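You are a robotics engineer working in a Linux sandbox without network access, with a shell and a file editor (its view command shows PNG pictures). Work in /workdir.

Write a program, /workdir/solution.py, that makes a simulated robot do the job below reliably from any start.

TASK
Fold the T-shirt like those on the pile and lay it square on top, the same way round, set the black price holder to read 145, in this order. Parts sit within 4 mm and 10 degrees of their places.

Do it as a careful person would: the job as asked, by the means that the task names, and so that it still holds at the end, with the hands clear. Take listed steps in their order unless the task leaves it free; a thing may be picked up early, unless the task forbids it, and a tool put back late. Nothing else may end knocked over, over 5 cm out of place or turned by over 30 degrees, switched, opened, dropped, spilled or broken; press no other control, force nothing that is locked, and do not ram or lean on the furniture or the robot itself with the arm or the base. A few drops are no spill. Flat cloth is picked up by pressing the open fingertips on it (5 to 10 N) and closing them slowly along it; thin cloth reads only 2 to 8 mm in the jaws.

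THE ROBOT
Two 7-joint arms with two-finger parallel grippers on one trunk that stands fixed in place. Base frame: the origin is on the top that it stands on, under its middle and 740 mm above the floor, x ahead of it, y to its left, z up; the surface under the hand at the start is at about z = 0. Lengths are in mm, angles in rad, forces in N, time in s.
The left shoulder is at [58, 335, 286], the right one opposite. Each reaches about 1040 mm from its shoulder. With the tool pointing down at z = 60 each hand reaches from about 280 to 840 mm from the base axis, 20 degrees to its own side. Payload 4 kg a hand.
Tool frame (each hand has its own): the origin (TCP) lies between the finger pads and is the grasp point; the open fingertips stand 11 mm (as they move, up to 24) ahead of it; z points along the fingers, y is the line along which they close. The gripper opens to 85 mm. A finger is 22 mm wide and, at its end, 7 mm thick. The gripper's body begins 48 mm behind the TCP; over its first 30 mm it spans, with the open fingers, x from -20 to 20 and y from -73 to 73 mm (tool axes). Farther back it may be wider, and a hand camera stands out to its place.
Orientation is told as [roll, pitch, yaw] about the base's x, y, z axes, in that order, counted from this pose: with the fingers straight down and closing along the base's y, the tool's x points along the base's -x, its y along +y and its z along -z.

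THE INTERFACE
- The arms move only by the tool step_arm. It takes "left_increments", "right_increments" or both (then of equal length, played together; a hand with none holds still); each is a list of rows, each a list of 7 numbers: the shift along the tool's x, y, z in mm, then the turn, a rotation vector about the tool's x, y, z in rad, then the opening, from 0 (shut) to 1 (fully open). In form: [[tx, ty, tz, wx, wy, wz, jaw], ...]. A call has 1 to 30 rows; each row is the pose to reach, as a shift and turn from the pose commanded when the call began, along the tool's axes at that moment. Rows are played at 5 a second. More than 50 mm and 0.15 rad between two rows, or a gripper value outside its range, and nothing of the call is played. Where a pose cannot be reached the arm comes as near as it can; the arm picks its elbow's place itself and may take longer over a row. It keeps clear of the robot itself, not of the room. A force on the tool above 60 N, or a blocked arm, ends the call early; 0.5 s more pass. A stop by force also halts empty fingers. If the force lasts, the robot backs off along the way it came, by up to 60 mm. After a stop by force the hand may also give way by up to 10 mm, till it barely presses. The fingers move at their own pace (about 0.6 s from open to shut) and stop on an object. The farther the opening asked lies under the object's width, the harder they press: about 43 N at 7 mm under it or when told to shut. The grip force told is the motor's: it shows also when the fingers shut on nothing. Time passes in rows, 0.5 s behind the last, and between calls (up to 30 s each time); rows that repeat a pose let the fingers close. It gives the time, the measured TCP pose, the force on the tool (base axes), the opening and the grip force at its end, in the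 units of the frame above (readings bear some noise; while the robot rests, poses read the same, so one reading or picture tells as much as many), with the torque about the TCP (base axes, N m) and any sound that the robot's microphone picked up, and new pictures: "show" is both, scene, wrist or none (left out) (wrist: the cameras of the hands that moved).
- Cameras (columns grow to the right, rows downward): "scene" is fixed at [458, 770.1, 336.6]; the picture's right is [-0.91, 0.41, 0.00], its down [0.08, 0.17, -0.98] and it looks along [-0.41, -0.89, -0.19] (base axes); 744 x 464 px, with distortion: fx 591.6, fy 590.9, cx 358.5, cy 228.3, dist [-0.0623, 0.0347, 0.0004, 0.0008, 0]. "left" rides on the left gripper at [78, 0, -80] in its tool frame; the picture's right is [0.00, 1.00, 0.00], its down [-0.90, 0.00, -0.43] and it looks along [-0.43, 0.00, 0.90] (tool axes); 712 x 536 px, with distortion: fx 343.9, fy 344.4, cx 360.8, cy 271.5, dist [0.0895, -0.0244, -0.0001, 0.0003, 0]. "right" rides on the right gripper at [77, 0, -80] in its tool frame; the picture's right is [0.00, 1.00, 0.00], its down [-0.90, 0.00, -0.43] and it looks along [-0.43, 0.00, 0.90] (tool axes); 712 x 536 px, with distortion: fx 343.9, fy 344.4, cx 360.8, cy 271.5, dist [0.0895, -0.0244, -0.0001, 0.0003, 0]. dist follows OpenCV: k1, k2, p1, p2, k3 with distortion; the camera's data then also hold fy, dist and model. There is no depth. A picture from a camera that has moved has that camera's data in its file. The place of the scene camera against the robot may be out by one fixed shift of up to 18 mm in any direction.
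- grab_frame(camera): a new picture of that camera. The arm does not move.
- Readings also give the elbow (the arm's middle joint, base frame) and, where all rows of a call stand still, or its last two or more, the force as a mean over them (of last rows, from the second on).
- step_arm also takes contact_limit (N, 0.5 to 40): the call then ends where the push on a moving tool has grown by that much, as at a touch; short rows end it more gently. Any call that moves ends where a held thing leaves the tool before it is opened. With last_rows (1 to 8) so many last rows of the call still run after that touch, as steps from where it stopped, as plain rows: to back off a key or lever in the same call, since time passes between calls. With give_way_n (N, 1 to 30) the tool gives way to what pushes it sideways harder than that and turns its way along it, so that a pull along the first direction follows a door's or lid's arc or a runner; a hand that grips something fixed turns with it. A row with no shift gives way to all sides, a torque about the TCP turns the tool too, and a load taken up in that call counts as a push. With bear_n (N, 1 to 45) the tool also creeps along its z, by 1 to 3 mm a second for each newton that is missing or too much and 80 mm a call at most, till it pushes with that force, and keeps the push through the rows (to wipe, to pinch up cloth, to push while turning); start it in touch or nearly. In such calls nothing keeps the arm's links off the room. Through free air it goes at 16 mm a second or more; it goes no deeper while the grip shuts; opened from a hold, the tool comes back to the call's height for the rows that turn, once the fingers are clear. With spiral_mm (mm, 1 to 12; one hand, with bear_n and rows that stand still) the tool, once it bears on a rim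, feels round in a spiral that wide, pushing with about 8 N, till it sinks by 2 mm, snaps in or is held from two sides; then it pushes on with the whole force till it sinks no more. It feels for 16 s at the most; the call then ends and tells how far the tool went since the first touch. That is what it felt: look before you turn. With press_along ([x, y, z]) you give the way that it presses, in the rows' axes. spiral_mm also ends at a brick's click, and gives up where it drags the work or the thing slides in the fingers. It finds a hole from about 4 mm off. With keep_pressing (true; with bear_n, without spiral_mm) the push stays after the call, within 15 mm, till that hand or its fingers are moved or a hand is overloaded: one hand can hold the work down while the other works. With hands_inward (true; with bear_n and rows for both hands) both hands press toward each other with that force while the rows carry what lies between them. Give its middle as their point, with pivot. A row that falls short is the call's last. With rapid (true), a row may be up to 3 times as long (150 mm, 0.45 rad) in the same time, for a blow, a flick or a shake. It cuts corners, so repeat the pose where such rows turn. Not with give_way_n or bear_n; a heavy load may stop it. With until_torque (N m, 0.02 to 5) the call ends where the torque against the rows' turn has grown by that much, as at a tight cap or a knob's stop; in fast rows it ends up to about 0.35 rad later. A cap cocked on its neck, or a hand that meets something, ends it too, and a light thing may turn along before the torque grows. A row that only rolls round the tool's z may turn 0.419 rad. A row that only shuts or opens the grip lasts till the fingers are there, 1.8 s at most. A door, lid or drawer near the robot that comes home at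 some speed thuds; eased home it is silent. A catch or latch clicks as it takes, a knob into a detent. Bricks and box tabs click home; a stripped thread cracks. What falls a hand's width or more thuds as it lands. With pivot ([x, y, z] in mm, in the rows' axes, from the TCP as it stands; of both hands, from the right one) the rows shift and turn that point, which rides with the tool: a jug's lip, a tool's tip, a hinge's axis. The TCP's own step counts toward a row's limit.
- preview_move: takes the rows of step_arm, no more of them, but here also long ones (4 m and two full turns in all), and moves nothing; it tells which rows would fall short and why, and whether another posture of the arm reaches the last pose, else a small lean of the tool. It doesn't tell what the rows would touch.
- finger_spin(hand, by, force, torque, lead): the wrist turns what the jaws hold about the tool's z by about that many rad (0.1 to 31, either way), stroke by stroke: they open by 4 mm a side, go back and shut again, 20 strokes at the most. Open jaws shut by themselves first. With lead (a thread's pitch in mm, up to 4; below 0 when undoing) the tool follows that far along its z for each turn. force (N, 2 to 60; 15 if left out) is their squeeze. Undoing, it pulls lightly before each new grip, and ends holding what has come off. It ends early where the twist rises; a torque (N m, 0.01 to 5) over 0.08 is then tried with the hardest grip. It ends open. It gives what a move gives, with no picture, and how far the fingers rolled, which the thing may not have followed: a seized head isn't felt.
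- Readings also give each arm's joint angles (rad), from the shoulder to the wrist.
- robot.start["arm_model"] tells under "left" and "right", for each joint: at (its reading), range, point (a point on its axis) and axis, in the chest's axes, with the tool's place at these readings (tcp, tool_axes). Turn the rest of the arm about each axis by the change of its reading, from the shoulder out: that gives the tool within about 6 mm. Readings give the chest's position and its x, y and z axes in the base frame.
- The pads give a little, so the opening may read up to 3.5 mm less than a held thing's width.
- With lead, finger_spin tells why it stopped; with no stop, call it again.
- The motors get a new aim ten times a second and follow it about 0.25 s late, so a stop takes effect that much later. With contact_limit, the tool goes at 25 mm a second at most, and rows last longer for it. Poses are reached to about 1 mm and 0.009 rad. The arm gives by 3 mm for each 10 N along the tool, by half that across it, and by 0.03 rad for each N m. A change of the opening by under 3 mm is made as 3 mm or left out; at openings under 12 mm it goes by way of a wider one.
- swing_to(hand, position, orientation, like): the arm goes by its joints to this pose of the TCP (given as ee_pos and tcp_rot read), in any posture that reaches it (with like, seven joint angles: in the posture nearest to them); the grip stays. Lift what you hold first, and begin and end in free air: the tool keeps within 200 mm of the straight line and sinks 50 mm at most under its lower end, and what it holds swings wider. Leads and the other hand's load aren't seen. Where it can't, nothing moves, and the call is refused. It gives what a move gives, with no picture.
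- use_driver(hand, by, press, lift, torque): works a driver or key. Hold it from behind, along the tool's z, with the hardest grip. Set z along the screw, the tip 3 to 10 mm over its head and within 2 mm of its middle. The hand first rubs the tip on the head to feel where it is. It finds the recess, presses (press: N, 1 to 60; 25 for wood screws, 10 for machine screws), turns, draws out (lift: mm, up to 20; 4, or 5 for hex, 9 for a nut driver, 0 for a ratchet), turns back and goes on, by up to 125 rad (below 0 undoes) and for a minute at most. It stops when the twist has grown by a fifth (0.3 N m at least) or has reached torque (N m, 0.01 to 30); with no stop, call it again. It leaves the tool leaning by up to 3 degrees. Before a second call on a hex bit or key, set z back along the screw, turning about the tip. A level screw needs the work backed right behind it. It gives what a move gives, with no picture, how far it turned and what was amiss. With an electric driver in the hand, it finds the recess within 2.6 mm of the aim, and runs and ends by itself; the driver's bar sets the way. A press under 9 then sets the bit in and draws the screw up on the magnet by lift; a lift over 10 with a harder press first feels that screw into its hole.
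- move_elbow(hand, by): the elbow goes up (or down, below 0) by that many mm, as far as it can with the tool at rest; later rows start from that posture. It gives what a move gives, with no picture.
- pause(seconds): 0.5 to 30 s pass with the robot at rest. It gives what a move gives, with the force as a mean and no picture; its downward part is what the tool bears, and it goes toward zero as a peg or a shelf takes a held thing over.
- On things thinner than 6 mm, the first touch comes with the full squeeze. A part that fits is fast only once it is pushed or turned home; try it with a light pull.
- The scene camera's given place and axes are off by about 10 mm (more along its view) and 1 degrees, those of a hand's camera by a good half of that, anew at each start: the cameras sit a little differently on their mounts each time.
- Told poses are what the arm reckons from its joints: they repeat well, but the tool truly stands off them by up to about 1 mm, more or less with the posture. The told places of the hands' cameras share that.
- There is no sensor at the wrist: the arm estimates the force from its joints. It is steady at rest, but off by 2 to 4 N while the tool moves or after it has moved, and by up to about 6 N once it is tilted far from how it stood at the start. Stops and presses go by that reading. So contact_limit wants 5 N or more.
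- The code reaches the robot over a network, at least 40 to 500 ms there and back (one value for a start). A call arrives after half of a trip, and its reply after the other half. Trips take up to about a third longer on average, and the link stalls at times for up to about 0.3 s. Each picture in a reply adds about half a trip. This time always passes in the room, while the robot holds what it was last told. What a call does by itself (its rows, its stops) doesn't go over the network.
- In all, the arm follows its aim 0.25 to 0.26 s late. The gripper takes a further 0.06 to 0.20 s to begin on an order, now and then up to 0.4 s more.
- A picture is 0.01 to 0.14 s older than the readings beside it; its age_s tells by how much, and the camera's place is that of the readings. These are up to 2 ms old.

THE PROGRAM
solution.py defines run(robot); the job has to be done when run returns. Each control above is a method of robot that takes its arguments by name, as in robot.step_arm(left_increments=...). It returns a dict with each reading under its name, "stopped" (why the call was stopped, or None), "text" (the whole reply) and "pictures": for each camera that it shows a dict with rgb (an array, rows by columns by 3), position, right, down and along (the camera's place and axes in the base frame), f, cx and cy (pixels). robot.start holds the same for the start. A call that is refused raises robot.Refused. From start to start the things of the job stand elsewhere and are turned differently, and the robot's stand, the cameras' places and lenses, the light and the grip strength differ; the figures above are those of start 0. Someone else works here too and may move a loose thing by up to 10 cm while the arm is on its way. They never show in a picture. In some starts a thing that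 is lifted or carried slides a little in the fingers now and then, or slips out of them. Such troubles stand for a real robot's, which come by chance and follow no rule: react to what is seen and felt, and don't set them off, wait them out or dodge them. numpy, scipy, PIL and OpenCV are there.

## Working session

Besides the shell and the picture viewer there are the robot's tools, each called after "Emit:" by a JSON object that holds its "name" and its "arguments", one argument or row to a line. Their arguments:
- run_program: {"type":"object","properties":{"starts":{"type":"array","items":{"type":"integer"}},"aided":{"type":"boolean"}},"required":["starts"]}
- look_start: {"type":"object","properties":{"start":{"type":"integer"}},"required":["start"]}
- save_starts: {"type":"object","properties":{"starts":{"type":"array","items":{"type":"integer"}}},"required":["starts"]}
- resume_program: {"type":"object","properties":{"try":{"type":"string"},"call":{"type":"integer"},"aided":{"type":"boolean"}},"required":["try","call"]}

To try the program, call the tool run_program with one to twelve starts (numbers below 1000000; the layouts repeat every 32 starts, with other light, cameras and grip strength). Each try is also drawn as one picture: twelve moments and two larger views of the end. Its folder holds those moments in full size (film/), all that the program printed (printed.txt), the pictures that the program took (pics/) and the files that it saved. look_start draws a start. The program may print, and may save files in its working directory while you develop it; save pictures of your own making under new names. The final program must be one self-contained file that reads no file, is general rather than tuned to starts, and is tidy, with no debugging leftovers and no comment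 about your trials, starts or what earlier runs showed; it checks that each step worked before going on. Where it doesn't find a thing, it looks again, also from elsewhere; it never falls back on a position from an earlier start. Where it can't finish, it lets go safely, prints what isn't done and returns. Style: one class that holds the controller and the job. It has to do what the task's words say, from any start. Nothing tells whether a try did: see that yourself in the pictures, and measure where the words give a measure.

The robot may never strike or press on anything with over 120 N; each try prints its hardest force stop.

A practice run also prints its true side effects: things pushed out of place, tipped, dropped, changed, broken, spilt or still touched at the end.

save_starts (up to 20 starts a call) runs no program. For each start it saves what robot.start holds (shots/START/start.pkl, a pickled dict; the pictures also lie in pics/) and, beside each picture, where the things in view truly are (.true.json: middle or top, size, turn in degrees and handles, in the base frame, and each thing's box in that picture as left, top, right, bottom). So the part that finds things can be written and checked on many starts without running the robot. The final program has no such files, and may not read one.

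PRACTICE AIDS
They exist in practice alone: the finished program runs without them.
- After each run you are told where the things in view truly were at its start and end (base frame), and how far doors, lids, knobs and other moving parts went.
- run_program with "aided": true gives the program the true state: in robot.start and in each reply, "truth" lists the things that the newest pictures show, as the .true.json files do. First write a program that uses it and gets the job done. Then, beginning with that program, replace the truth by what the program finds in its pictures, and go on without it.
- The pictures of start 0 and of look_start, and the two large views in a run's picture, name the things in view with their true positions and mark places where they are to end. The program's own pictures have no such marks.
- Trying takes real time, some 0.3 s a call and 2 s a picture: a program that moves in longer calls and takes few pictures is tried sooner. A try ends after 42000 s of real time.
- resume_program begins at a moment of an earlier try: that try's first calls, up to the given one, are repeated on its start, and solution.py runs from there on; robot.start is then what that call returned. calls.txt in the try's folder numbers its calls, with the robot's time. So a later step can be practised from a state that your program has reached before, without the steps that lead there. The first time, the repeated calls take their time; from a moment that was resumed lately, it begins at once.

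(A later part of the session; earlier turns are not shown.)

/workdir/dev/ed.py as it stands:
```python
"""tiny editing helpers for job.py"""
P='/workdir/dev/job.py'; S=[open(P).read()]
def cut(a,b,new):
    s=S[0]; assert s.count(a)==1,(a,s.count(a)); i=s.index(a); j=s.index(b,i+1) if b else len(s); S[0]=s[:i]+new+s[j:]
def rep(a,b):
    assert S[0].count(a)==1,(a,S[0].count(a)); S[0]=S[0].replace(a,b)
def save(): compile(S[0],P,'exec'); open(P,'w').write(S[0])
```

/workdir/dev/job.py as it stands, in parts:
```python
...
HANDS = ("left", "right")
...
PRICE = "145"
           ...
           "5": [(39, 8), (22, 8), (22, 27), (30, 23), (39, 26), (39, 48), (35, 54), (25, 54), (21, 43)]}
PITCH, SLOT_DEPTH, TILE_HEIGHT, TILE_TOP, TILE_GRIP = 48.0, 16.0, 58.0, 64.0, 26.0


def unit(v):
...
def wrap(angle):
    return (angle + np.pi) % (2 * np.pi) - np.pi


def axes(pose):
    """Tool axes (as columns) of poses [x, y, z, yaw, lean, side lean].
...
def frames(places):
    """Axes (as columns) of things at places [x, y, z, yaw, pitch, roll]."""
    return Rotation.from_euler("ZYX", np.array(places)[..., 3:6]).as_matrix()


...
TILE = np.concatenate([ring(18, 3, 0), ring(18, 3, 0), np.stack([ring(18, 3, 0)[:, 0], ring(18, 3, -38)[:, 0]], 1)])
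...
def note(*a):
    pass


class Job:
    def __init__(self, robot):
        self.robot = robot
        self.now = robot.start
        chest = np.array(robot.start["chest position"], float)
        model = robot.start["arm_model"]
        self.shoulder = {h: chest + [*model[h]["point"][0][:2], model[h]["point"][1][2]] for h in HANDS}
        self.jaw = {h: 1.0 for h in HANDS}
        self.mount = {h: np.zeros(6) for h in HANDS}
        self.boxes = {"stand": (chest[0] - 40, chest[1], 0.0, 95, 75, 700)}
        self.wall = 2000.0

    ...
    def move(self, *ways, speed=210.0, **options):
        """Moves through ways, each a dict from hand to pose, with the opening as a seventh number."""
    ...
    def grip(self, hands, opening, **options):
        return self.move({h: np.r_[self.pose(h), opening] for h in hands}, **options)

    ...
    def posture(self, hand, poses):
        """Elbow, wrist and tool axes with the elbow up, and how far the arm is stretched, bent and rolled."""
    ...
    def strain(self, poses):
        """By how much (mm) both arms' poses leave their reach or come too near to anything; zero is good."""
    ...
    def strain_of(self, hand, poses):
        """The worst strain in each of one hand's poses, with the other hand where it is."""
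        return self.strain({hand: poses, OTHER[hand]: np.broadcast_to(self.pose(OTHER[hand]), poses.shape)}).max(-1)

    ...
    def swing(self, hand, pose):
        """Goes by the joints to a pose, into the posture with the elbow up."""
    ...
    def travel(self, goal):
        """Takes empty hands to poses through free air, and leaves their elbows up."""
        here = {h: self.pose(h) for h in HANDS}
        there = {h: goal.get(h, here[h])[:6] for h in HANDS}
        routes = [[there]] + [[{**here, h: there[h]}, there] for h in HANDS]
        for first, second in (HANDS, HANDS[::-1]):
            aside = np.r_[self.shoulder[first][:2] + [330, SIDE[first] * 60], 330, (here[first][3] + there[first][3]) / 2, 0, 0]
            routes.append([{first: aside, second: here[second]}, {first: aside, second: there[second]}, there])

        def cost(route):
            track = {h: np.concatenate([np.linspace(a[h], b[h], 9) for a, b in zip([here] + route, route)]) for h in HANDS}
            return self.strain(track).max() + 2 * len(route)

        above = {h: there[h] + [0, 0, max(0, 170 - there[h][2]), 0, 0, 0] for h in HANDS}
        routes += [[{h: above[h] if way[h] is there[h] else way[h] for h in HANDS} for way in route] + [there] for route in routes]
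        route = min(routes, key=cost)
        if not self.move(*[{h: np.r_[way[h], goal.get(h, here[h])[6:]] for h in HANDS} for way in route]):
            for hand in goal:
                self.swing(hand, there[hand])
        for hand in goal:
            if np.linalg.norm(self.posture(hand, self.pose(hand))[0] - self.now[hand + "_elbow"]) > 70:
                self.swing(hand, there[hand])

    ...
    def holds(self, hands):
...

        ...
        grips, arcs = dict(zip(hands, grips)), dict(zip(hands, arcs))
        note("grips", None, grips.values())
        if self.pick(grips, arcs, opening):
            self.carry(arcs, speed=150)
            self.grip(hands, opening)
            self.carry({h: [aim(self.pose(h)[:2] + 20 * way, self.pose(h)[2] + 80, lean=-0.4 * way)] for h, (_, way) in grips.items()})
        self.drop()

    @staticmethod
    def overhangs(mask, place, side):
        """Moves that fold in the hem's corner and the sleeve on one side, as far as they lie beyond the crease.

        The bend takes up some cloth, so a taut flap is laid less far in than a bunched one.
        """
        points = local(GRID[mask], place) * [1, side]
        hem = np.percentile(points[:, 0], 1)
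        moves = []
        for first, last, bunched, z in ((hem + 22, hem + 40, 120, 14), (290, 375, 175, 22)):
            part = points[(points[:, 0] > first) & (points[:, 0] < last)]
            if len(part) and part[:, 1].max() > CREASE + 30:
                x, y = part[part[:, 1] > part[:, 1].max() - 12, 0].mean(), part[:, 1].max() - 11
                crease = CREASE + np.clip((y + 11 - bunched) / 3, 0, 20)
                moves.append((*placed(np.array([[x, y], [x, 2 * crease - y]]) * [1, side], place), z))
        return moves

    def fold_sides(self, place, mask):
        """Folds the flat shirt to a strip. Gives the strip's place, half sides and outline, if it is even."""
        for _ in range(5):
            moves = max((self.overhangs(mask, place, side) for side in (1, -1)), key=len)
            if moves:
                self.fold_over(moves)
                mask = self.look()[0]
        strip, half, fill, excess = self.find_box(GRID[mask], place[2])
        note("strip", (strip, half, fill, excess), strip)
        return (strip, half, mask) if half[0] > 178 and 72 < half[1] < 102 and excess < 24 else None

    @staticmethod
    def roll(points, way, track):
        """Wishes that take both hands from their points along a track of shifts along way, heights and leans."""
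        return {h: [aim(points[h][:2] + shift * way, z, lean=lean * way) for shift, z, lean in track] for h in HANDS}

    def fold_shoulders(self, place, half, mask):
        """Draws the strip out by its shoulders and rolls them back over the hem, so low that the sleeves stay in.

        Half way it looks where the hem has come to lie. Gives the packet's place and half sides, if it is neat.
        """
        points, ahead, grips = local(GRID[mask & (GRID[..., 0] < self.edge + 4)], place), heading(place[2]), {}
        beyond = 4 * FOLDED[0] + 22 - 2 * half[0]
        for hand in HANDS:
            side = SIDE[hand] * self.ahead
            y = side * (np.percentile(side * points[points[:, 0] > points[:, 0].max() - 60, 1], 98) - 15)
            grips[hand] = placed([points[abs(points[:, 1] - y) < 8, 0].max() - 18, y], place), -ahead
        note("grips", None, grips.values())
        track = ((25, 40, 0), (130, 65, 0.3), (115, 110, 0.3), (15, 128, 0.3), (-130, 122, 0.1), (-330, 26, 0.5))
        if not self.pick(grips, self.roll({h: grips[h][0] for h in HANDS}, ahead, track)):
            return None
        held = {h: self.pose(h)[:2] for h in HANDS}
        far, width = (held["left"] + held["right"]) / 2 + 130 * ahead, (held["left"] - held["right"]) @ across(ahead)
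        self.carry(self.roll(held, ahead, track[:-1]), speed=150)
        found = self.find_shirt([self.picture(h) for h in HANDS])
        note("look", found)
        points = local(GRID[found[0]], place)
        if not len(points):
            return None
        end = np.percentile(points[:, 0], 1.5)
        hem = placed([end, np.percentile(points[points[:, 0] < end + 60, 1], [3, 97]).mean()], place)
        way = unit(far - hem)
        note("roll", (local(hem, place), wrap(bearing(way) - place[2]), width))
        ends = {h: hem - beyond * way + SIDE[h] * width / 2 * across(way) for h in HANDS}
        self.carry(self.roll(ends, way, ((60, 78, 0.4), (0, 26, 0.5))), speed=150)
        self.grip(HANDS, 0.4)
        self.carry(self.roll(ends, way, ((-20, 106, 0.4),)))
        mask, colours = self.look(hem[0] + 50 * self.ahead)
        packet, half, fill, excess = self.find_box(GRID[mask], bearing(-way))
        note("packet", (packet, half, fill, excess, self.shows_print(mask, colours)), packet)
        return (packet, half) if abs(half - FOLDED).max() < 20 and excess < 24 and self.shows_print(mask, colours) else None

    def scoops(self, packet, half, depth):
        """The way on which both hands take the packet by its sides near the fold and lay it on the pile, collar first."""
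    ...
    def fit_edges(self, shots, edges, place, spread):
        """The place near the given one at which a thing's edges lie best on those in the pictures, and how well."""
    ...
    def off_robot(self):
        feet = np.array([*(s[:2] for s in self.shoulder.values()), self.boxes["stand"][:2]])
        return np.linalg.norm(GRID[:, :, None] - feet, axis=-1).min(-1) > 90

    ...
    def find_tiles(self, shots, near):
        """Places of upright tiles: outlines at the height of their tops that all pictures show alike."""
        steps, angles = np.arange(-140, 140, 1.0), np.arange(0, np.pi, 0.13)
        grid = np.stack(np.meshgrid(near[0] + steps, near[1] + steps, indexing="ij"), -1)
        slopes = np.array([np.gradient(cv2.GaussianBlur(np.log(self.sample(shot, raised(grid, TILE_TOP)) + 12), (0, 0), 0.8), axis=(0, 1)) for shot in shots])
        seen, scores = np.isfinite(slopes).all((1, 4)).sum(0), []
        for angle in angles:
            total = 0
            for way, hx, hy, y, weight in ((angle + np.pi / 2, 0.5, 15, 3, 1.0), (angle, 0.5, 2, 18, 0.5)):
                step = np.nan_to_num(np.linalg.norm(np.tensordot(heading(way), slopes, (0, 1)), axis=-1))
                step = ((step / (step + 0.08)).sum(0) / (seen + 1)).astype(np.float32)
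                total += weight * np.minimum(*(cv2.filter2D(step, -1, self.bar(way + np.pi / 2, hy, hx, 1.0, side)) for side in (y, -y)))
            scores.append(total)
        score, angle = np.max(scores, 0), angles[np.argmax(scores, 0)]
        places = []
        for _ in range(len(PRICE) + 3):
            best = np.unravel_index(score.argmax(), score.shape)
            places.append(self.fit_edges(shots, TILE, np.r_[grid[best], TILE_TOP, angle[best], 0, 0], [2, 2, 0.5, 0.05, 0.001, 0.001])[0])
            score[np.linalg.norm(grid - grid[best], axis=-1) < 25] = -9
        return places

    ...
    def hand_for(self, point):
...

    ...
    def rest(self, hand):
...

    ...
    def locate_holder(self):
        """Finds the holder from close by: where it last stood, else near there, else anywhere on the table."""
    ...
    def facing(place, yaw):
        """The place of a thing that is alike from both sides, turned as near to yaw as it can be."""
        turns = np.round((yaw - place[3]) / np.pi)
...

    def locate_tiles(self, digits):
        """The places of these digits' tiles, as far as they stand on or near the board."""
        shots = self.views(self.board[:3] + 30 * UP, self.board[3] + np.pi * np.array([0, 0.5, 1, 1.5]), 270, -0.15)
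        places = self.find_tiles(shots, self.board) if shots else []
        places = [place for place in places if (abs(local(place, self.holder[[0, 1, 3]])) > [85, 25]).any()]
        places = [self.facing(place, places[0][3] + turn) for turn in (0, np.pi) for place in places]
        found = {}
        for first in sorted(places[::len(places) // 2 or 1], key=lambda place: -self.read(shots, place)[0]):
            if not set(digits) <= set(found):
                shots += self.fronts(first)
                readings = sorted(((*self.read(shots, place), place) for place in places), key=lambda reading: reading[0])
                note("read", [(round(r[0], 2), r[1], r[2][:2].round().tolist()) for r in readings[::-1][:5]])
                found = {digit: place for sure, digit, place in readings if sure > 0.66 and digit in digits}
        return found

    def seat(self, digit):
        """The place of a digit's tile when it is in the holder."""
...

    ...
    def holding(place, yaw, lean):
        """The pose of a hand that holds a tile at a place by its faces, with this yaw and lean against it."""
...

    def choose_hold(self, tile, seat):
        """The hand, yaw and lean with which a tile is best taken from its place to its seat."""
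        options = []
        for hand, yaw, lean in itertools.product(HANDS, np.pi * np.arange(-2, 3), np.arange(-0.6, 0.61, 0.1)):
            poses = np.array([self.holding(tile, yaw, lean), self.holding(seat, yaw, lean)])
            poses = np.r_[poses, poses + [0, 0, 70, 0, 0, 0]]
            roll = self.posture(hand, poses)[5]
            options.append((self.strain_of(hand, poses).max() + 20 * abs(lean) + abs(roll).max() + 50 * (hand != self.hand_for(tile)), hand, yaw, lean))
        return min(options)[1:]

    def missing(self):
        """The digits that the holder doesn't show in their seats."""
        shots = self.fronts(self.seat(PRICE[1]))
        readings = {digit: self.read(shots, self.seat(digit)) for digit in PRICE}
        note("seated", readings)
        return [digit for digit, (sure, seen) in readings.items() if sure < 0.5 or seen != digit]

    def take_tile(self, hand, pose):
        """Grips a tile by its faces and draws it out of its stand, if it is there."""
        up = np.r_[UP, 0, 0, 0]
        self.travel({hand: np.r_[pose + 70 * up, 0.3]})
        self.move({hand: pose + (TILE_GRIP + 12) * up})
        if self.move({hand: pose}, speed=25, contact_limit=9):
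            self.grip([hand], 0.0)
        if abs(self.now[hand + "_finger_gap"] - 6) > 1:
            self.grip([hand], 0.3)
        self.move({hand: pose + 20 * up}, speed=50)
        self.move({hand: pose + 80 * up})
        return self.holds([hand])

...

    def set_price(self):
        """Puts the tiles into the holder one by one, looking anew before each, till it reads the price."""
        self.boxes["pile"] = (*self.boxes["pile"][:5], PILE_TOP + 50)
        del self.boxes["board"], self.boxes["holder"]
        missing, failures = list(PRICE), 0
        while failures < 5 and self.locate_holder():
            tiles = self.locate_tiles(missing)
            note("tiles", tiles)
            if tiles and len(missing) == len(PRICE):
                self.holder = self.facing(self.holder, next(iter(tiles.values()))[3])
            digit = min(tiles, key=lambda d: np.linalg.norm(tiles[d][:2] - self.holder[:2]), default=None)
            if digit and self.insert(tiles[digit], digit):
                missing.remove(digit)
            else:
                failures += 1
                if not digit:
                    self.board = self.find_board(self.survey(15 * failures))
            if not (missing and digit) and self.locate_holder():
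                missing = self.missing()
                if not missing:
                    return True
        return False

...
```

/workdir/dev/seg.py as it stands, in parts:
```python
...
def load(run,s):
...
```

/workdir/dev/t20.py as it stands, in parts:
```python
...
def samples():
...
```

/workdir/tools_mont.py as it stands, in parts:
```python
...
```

```bash
cd /workdir/dev && cp job.py job_c8.py && cat > e1.py <<'E'
from ed import *
rep('''        self.boxes = {"stand": (chest[0] - 40, chest[1], 0.0, 95, 75, 700)}
''','''        self.boxes = {"foot": (chest[0] - 40, chest[1], 0.0, 95, 65, 130), "pole": (chest[0] - 100, chest[1], 0.0, 110, 30, 700)}
''')
rep('self.boxes["stand"][:2]','self.boxes["foot"][:2]')
rep('''        """Takes empty hands to poses through free air, and leaves their elbows up."""''','''        """Takes the hands to poses through free air and leaves their elbows up. Tells whether they got there."""''')
rep('''            return self.strain(track).max() + 2 * len(route)
''','''            strain = self.strain(track)
            return (strain - np.maximum(strain[0], strain[-1])).max() + 2 * len(route)
''')
rep('''                self.swing(hand, there[hand])

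    # ------------------------------------------------------------------ cloth''','''                self.swing(hand, there[hand])
        return all(np.linalg.norm(self.pose(h)[:3] - there[h][:3]) + 100 * abs(axes(self.pose(h)) - axes(there[h])).max() < 10 for h in goal)

    # ------------------------------------------------------------------ cloth''')
rep('''        """Places of upright tiles: outlines at the height of their tops that all pictures show alike."""''',
'''        """Places of standing tiles, both upright and leaning: outlines at the height of their tops that all pictures show alike."""''')
rep('''            places.append(self.fit_edges(shots, TILE, np.r_[grid[best], TILE_TOP, angle[best], 0, 0], [2, 2, 0.5, 0.05, 0.001, 0.001])[0])
''','''            upright = self.fit_edges(shots, TILE, np.r_[grid[best], TILE_TOP, angle[best], 0, 0], [2, 2, 0.5, 0.05, 0.001, 0.001])[0]
            places += [upright, self.fit_edges(shots, TILE, upright, [1, 1, 0.5, 0.02, 0.001, 0.15])[0]]
''')
rep('if sure > 0.66 and digit in digits','if sure > 0.75 and digit in digits')
cut('    def choose_hold(self, tile, seat):','    def missing(','''    def choose_holds(self, tile, seat):
        """The hands, yaws and leans with which a tile is best taken from its place to its seat."""
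        options = []
        for hand, yaw, lean in itertools.product(HANDS, np.pi * np.arange(-2, 3), np.arange(-0.6, 0.61, 0.15)):
            poses = np.array([self.holding(tile, yaw, lean), self.holding(seat, yaw, lean)])
            poses = np.r_[poses, poses + [0, 0, 70, 0, 0, 0]]
            roll = self.posture(hand, poses)[5]
            options.append((self.strain_of(hand, poses).max() + 20 * abs(lean) + abs(roll).max() + 50 * (hand != self.hand_for(tile)), hand, yaw, lean))
        note("holds", [np.round(o[:1] + o[2:], 2).tolist() for o in sorted(options)[:4]])
        return [option[1:] for option in sorted(options)[:4]]

''')
cut('    def take_tile(self, hand, pose):','    def set_price(','''    @staticmethod
    def beside(pose, place, *offset):
        """The pose shifted along the axes of a thing at a place."""
        return pose + np.r_[frames(place) @ offset, 0, 0, 0]

    def take_tile(self, hand, pose, tile):
        """Grips a tile by its faces and draws it out of its stand, if it is there."""
        self.move({hand: self.beside(pose, tile, 0, 0, TILE_GRIP + 12)})
        if self.move({hand: pose}, speed=25, contact_limit=9):
            self.grip([hand], 0.0)
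        if abs(self.now[hand + "_finger_gap"] - 6) > 1:
            self.grip([hand], 0.3)
        self.move({hand: self.beside(pose, tile, 0, 0, 20)}, speed=50)
        self.move({hand: self.beside(pose, tile, 0, 0, 80)})
        return self.holds([hand])

    def sound(self, hand, pose, seat, along=0.0, aside=0.0):
        """Lowers the held tile a little off its seat till it touches. Gives how high above the seat the hand has stopped."""
        now = self.pose(hand)
        height = (now - pose)[:3] @ frames(seat)[:, 2]
        rise = SLOT_DEPTH + 4 if height < 2 * SLOT_DEPTH + 8 else 0
        self.move({hand: self.beside(now, seat, 0, 0, rise)}, {hand: self.beside(pose, seat, along, aside, height + rise)}, speed=50)
        self.move({hand: self.beside(pose, seat, along, aside, -7)}, speed=20, contact_limit=7)
        note("sound", (along, aside, (self.pose(hand) - pose)[:3] @ frames(seat)))
        return (self.pose(hand) - pose)[:3] @ frames(seat)[:, 2]

    def put_tile(self, hand, pose, seat):
        """Sets the held tile into a slot and lets go, or else keeps it.

        The tile may have slid in the fingers, so where the hand stops high it sounds the rim, then round the slot.
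        """
        self.move({hand: self.beside(pose, seat, 0, 0, 80)}, {hand: self.beside(pose, seat, 0, 0, 2 * SLOT_DEPTH + 12)})
        note("tile", hand)
        height = self.sound(hand, pose, seat) if self.holds([hand]) else -99
        seated = abs(height) < 5
        if height >= 5:
            rim = self.sound(hand, pose, seat, 0, 7)
            seated = any(self.holds([hand]) and 10 < rim - self.sound(hand, pose, seat, *offset) < SLOT_DEPTH + 5 for offset in SOUNDINGS)
        if seated:
            self.grip([hand], self.now[hand + "_finger_gap"] / 85 + 0.1)
        self.move({hand: self.beside(self.pose(hand), seat, 0, 0, 70)}, speed=80)
        return seated

    def insert(self, tile, digit):
        """Takes a tile from its place to its seat; finds the holder anew where the seat isn't felt."""
        tile = np.r_[tile[:3], self.holder[3] + wrap(tile[3] - self.holder[3]), tile[4:]]
        for hand, yaw, lean in self.choose_holds(tile, self.seat(digit)):
            pose = self.holding(tile, yaw, lean)
            if self.travel({hand: np.r_[self.beside(pose, tile, 0, 0, 70), 0.3]}):
                break
        else:
            return False
        self.take_tile(hand, pose, tile)
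        for _ in range(3):
            if self.holds([hand]) and self.put_tile(hand, self.holding(self.seat(digit), yaw, lean), self.seat(digit)):
                return True
            if not self.holds([hand]) or not self.locate_holder():
                break
        if self.holds([hand]):
            self.put_tile(hand, pose, tile)
        return False

''')
rep('''TILE_GRIP = 48.0, 16.0, 58.0, 64.0, 26.0
''','''TILE_GRIP = 48.0, 16.0, 58.0, 64.0, 26.0
SOUNDINGS = [(along, aside) for aside in (0, 2.2, -2.2) for along in (0, 2.5, -2.5, 5, -5)] + [(7.5, 0), (-7.5, 0)]
''')
save()
E
python3 e1.py && cat > t28.py <<'E'
from t20 import *
seen=set()
for n,S,H,B in samples():
    k=int(n.split('start')[1])%32
    if k in seen: continue
    T=[t for g in sorted(glob.glob(f'/workdir/runs/{n}/m0[01]*.pkl'))[:10] for t in pickle.load(open(g,'rb'))[1] or [] if t['name']=='number tile']; T=list({tuple(t['centre']):t for t in T}.values())
    if len(T)!=3: continue
    seen.add(k); b=Job(r); P={h:b.rest(h) for h in HANDS}; b.pose=lambda h:P[h]; out=[]
    job.note=lambda kk,a:out.append(a[0])
    for t in T:
        tile=np.r_[t['centre'][:2],64,np.radians(t['yaw']),0,0]; b.holder=b.facing(np.r_[H['centre'][:2],32,np.radians(H['yaw']),0,0],tile[3]); o0=len(out)
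        for g in PRICE: b.choose_holds(tile,b.seat(g))
        out[o0:]=[max(out[o0:])]
    print(k,[[float(x) for x in o] for o in out],end=' | ')
E
python3 t28.py
```

```text
[[-3.05433, 3.05433], [-2.19911, 2.19911], [-3.05433, 3.05433], [0.03491, 2.53073], [-3.05433, 3.05433], [-2.04204, 2.04204], [-3.05433, 3.05433]]
1 [[1.63, -3.14, 0.0], [1.63, -3.14, 0.0], [1.63, -3.14, 0.0]] | 13 [[1.09, -3.14, 0.0], [0.95, -3.14, 0.0], [0.95, -3.14, 0.0]] | 19 [[1.99, -3.14, 0.0], [1.99, -3.14, 0.0], [1.99, -3.14, 0.0]] | 21 [[1.27, 3.14, 0.0], [1.27, 3.14, 0.0], [7.84, 3.14, 0.3]] | 24 [[1.42, -3.14, 0.0], [1.42, -3.14, 0.0], [1.42, -3.14, 0.0]] | 3 [[0.33, 3.14, 0.0], [0.33, 3.14, 0.0], [5.84, 3.14, 0.15]] | 2 [[1.11, -3.14, 0.0], [0.95, -3.14, 0.0], [0.96, -3.14, 0.0]] | 4 [[2.11, -3.14, 0.0], [2.11, -3.14, 0.0], [2.11, -3.14, 0.0]] | 7 [[1.92, -3.14, 0.0], [1.92, -3.14, 0.0], [1.92, -3.14, 0.0]] | 9 [[1.95, 0.0, 0.0], [1.98, -3.14, 0.0], [1.98, -3.14, 0.0]] | 5 [[1.12, -3.14, 0.0], [0.96, -3.14, 0.0], [0.96, -3.14, 0.0]] | 0 [[1.83, 3.14, 0.0], [1.83, 3.14, 0.0], [8.28, 3.14, 0.3]] | 8 [[2.07, -3.14, 0.0], [2.07, -3.14, 0.0], [2.07, -3.14, 0.0]] | 10 [[1.02, -3.14, 0.0], [0.85, -3.14, 0.0], [0.88, -3.14, 0.0]] | 15 [[3.49, -3.14, 0.0], [3.33, -3.14, 0.0], [3.35, -3.14, 0.0]] | 6 [[3.98, -3.14, -0.15], [3.82, -3.14, -0.15], [3.85, -3.14, -0.15]] | 11 [[1.64, -3.14, 0.0], [1.64, -3.14, 0.0], [1.64, -3.14, 0.0]] | 12 [[3.87, -3.14, -0.15], [3.73, -3.14, -0.15], [3.77, -3.14, -0.15]] | 14 [[1.37, -3.14, 0.0], [1.37, -3.14, 0.0], [1.37, -3.14, 0.0]] | 16 [[1.34, -3.14, 0.0], [1.2, -3.14, 0.0], [1.17, -3.14, 0.0]] | 17 [[1.74, -3.14, 0.0], [1.74, -3.14, 0.0], [1.74, -3.14, 0.0]] | 18 [[0.95, -3.14, 0.0], [0.77, -3.14, 0.0], [0.81, -3.14, 0.0]] | 20 [[3.89, -3.14, -0.15], [3.74,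 -3.14, -0.15], [3.77, -3.14, -0.15]] | 22 [[1.13, -3.14, 0.0], [0.97, -3.14, 0.0], [0.98, -3.14, 0.0]] | 25 [[1.07, -3.14, 0.0], [0.92, -3.14, 0.0], [0.93, -3.14, 0.0]] | 26 [[1.53, -3.14, 0.0], [1.53, -3.14, 0.0], [1.53, -3.14, 0.0]] | 29 [[1.08, -3.14, 0.0], [0.91, -3.14, 0.0], [0.92, -3.14, 0.0]] | 
```

```bash
cd /workdir/dev && cat > e1.py <<'E'
from ed import *
rep('''        rise = SLOT_DEPTH + 4 if height < 2 * SLOT_DEPTH + 8 else 0
        self.move({hand: self.beside(now, seat, 0, 0, rise)}, {hand: self.beside(pose, seat, along, aside, height + rise)}, speed=50)
''','''        clear = min(height + SLOT_DEPTH + 4, 3 * SLOT_DEPTH)
        self.move({hand: self.beside(now, seat, 0, 0, clear - height)}, {hand: self.beside(pose, seat, along, aside, clear)}, speed=60)
''')
rep('''        self.move({hand: self.beside(pose, seat, 0, 0, 80)}, {hand: self.beside(pose, seat, 0, 0, 2 * SLOT_DEPTH + 12)})
''','''        self.move({hand: self.beside(pose, seat, 0, 0, 80)})
''')
rep("        if height >= 5:\n","        if 5 <= height < 40:\n")
save()
E
python3 e1.py; cd ..; cat snaps.py summ.sh tl.sh dev/track.py; ./summ.sh 048 2>/dev/null | cut -c1-900
```

```text
import sys,glob,cv2,numpy as np
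from tools_mont import mont
run=sys.argv[1]; cols=int(sys.argv[2]); w=int(sys.argv[3]); sel=sys.argv[4:]
D=sorted(glob.glob(f'/workdir/runs/{run}_start*'),key=lambda d:int(d.split('start')[-1])); ims=[]
for d in D:
    if sel and not sel[0].startswith('-') and d.split('start')[-1] not in sel: continue
    F=sorted(glob.glob(d+'/s[0-9]*.png'))
    if sel and sel[0].startswith('-'): n=-int(sel[0]); F=F[-n:]; ims+=[cv2.imread(f) for f in F]+[np.zeros((320,320,3),np.uint8)]*(n-len(F))
    else: ims+=[cv2.imread(f) for f in F]
mont(ims,'/workdir/view/a.jpg',cols,w)
#!/bin/bash
for d in $(ls -d /workdir/runs/$1_start* | sort -t t -k3 -n); do echo "== ${d##*start} $(grep -o 'T=[0-9]*' $d/log.txt | tail -1) $(grep -c 'out of reach' $d/log.txt)oor $(grep -cE 'left the|slipp|lost' $d/log.txt)slip" $(grep -E "^(${2:-DO|SPAN|RESULT})" $d/log.txt | sed -E 's/(\.[0-9]{2})[0-9]+/\1/g; s/np.float64//g' | tr '\n' ';'); grep -A12 Traceback $d/printed.txt | tail -4; done
#!/bin/bash
# tl.sh RUN regex width
for d in runs/$1_start*; do echo "== ${d##*start}"; grep -E "^($2)" $d/log.txt | sed -E 's/array//g; s/np.float(32|64)//g; s/ +/ /g; s/(\.[0-9]{2})[0-9]+/\1/g; s/[][()]//g' | cut -c1-${3:-170}; grep -A14 Traceback $d/printed.txt | tail -4; done
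import sys,glob,pickle,numpy as np
last={}
for f in sorted(glob.glob(f'/workdir/runs/{sys.argv[1]}/m*.pkl'),key=lambda f:int(f.split('/m')[-1].split('_')[0])):
    c,T,now=pickle.load(open(f,'rb'))
    for t in T or []:
        if t['name'] in('price holder','number board','shirt board') or t['name']=='folded t-shirt':
            k=t['name']+(str(int(t['centre'][2]//20)) if 'fold' in t['name'] else ''); v=np.r_[t['centre'][:2],t['yaw']]
            if k not in last or abs(v-last[k]).max()>2.5: print(f.split('/')[-1],k,v); last[k]=v
== 192 T=4595 38oor 0slip SPAN 441.32;DO apex;SPAN 305.05;DO hem;SPAN 291.03;DO grips;DO grips;DO grips;
== 193 T=6067 0oor 0slip SPAN 448.56;DO apex;SPAN 462.70;DO apex;SPAN 316.28;DO hem;SPAN 325.70;DO shoulders;SPAN 95.31;DO apex;SPAN 394.08;DO apex;SPAN 316.97;DO hem;SPAN 341.20;DO quarter;SPAN 347.51;DO hem;SPAN 281.89;DO grips;DO grips;DO grips;
== 195 T=4172 6oor 0slip SPAN 422.23;DO apex;SPAN 310.63;DO hem;SPAN 242.92;DO hem;SPAN 252.10;DO grips;DO grips;DO grips;
== 200 T=10211 1oor 0slip SPAN 521.12;DO apex;SPAN 309.18;DO apex;SPAN 400.37;DO hem;SPAN 294.02;DO quarter;SPAN 279.17;DO hem;SPAN 286.28;DO quarter;SPAN 286.68;DO shoulders;SPAN 425.65;DO hem;SPAN 309.28;DO grips;DO grips;DO grips;SPAN 508.74;DO apex;SPAN 338.10;DO hem;SPAN 326.82;DO quarter;SPAN 335.24;DO hem;SPAN 570.81;DO shoulders;SPAN 223.45;DO apex;SPAN 389.46;DO apex;SPAN 336.92;DO hem;SPAN 330.17;DO quarter;SPAN 342.73;DO hem;SPAN 282.34;DO grips;DO grips;DO grips;
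== 203 T=3936 0oor 0slip SPAN 520.49;DO apex;SPAN 345.15;DO hem;SPAN 307.19;DO grips;DO grips;DO grips;
== 207 T=9328 0oor 1slip SPAN 420.06;DO hem;SPAN 303.74;DO quarter;SPAN 288.00;DO hem;SPAN 298.07;DO quarter;SPAN 272.85;DO grips;DO grips;DO grips;SPAN 467.40;DO apex;SPAN 282.97;DO apex;SPAN 390.86;DO hem;SPAN 294.47;DO quarter;SPAN 270.99;DO hem;SPAN 283.06;DO quarter;SPAN 273.21;DO shoulders;SPAN 404.42;DO hem;SPAN 293.32;DO grips;DO grips;DO grips;
== 210 T=6884 0oor 0slip SPAN 462.22;DO apex;SPAN 287.54;DO apex;SPAN 335.74;DO hem;SPAN 292.10;DO grips;DO grips;DO grips;SPAN 429.03;DO apex;SPAN 252.01;DO hem;SPAN 262.72;DO grips;DO grips;DO grips;
== 212 T=7258 0oor 1slip SPAN 381.38;DO apex;SPAN 452.34;DO apex;SPAN 342.98;DO apex;SPAN 462.57;SPAN 496.71;DO apex;SPAN 348.43;DO hem;SPAN 291.62;DO grips;DO grips;DO grips;
== 214 T=7069 1oor 1slip SPAN 442.49;DO hem;SPAN 294.07;DO quarter;SPAN 296.64;DO grips;DO grips;DO grips;SPAN 449.36;DO apex;SPAN 284.35;DO hem;SPAN 357.94;DO quarter;SPAN 358.06;DO hem;SPAN 265.72;DO grips;DO grips;DO grips;
== 217 T=9640 0oor 3slip SPAN 415.33;DO hem;SPAN 302.99;DO quarter;SPAN 296.10;DO grips;DO grips;DO grips;SPAN 475.81;DO apex;SPAN 270.18;DO hem;SPAN 480.71;DO hem;SPAN 283.52;DO quarter;SPAN 266.07;DO hem;SPAN 271.92;DO quarter;SPAN 264.19;DO shoulders;SPAN 486.73;DO apex;SPAN 318.23;DO hem;SPAN 279.76;DO grips;DO grips;DO grips;
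== 218 T=5461 0oor 0slip SPAN 488.86;DO apex;SPAN 318.78;DO apex;SPAN 439.08;DO hem;SPAN 300.79;DO quarter;SPAN 298.20;DO hem;SPAN 277.14;DO quarter;SPAN 274.96;DO grips;DO grips;DO grips;
== 221 T=6072 0oor 0slip SPAN 429.09;DO apex;SPAN 320.36;DO apex;SPAN 322.77;DO hem;SPAN 340.11;DO shoulders;SPAN 66.75;DO apex;SPAN 399.93;DO hem;SPAN 358.17;DO hem;SPAN 361.62;DO hem;SPAN 296.68;DO grips;DO grips;DO grips;
```

```bash
cd /workdir && python3 snaps.py 048 8 240 200; python3 dev/track.py 048_start200; grep -v ' grab ' runs/048_start200/log.txt | grep -n -E '^(DO|SPAN|FLAT|CYCLE|MISFIT|PACKET|STRIP|MAP|LAID)' | sed -E 's/array//g; s/np.float(32|64)//g; s/ +/ /g; s/(\.[0-9]{2})[0-9]+/\1/g; s/[][()]//g' | cut -c1-150 | grep -v -E 'SPAN|DO'
```

```text
m002_left.pkl price holder [ 272. -499. -148.]
m002_left.pkl folded t-shirt2 [358.  62.  76.]
m002_left.pkl folded t-shirt1 [362.  61.  77.]
m002_left.pkl folded t-shirt0 [356.  71.  75.]
m002_left.pkl shirt board [357.  64.  76.]
m005_left.pkl number board [ 351. -562.   91.]
m148_left.pkl number board [ 352. -557.   94.]
m286_left.pkl price holder [ 260. -500. -145.]
m286_left.pkl folded t-shirt2 [341.  62.  56.]
m286_left.pkl folded t-shirt1 [346.  60.  58.]
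m286_left.pkl number board [ 343. -557.   95.]
m487_right.pkl price holder [ 239. -494. -150.]
m487_right.pkl number board [ 329. -558.   93.]
m544_right.pkl price holder [ 223. -501. -149.]
m544_right.pkl number board [ 317. -559.   94.]
6:MAP 360.5 , 63.37, 2.9 , 0.87, 558.0, -277.36
136:FLAT  119.84, -271.7 , -0.02, 1.09, 0.53, 0.45, 0.64, 0.51, 1. , 0.8 
167:FLAT  134.81, -273.21, 0.04, 1.68, 0.41, 0.74, 0.77, 0.77, 1. , 0.9 
168:LAID True 162 4443
202:STRIP  347.52, -276.94, -0.07, 191.21, 71.31, 0.97, 10.63
203:CYCLE True, False, False 195 5136
388:FLAT  160.34, -277.95, 0.07, 1.62, 0.12, 0.81, 0.75, 0.82, 1. , 0.99
389:LAID True 363 8846
412:STRIP  354.07, -264.34, 0. , 208.57, 87.31, 0.98, 11.25
426:PACKET  325.33, -259.39, 3.02, 109.54, 94.48, 0.95, 9.30, np.True_
427:CYCLE True, True, True 399 9307
459:MISFIT -17.5 -7.5 -18.32 -8. -14. -9. -9. -8.94
```

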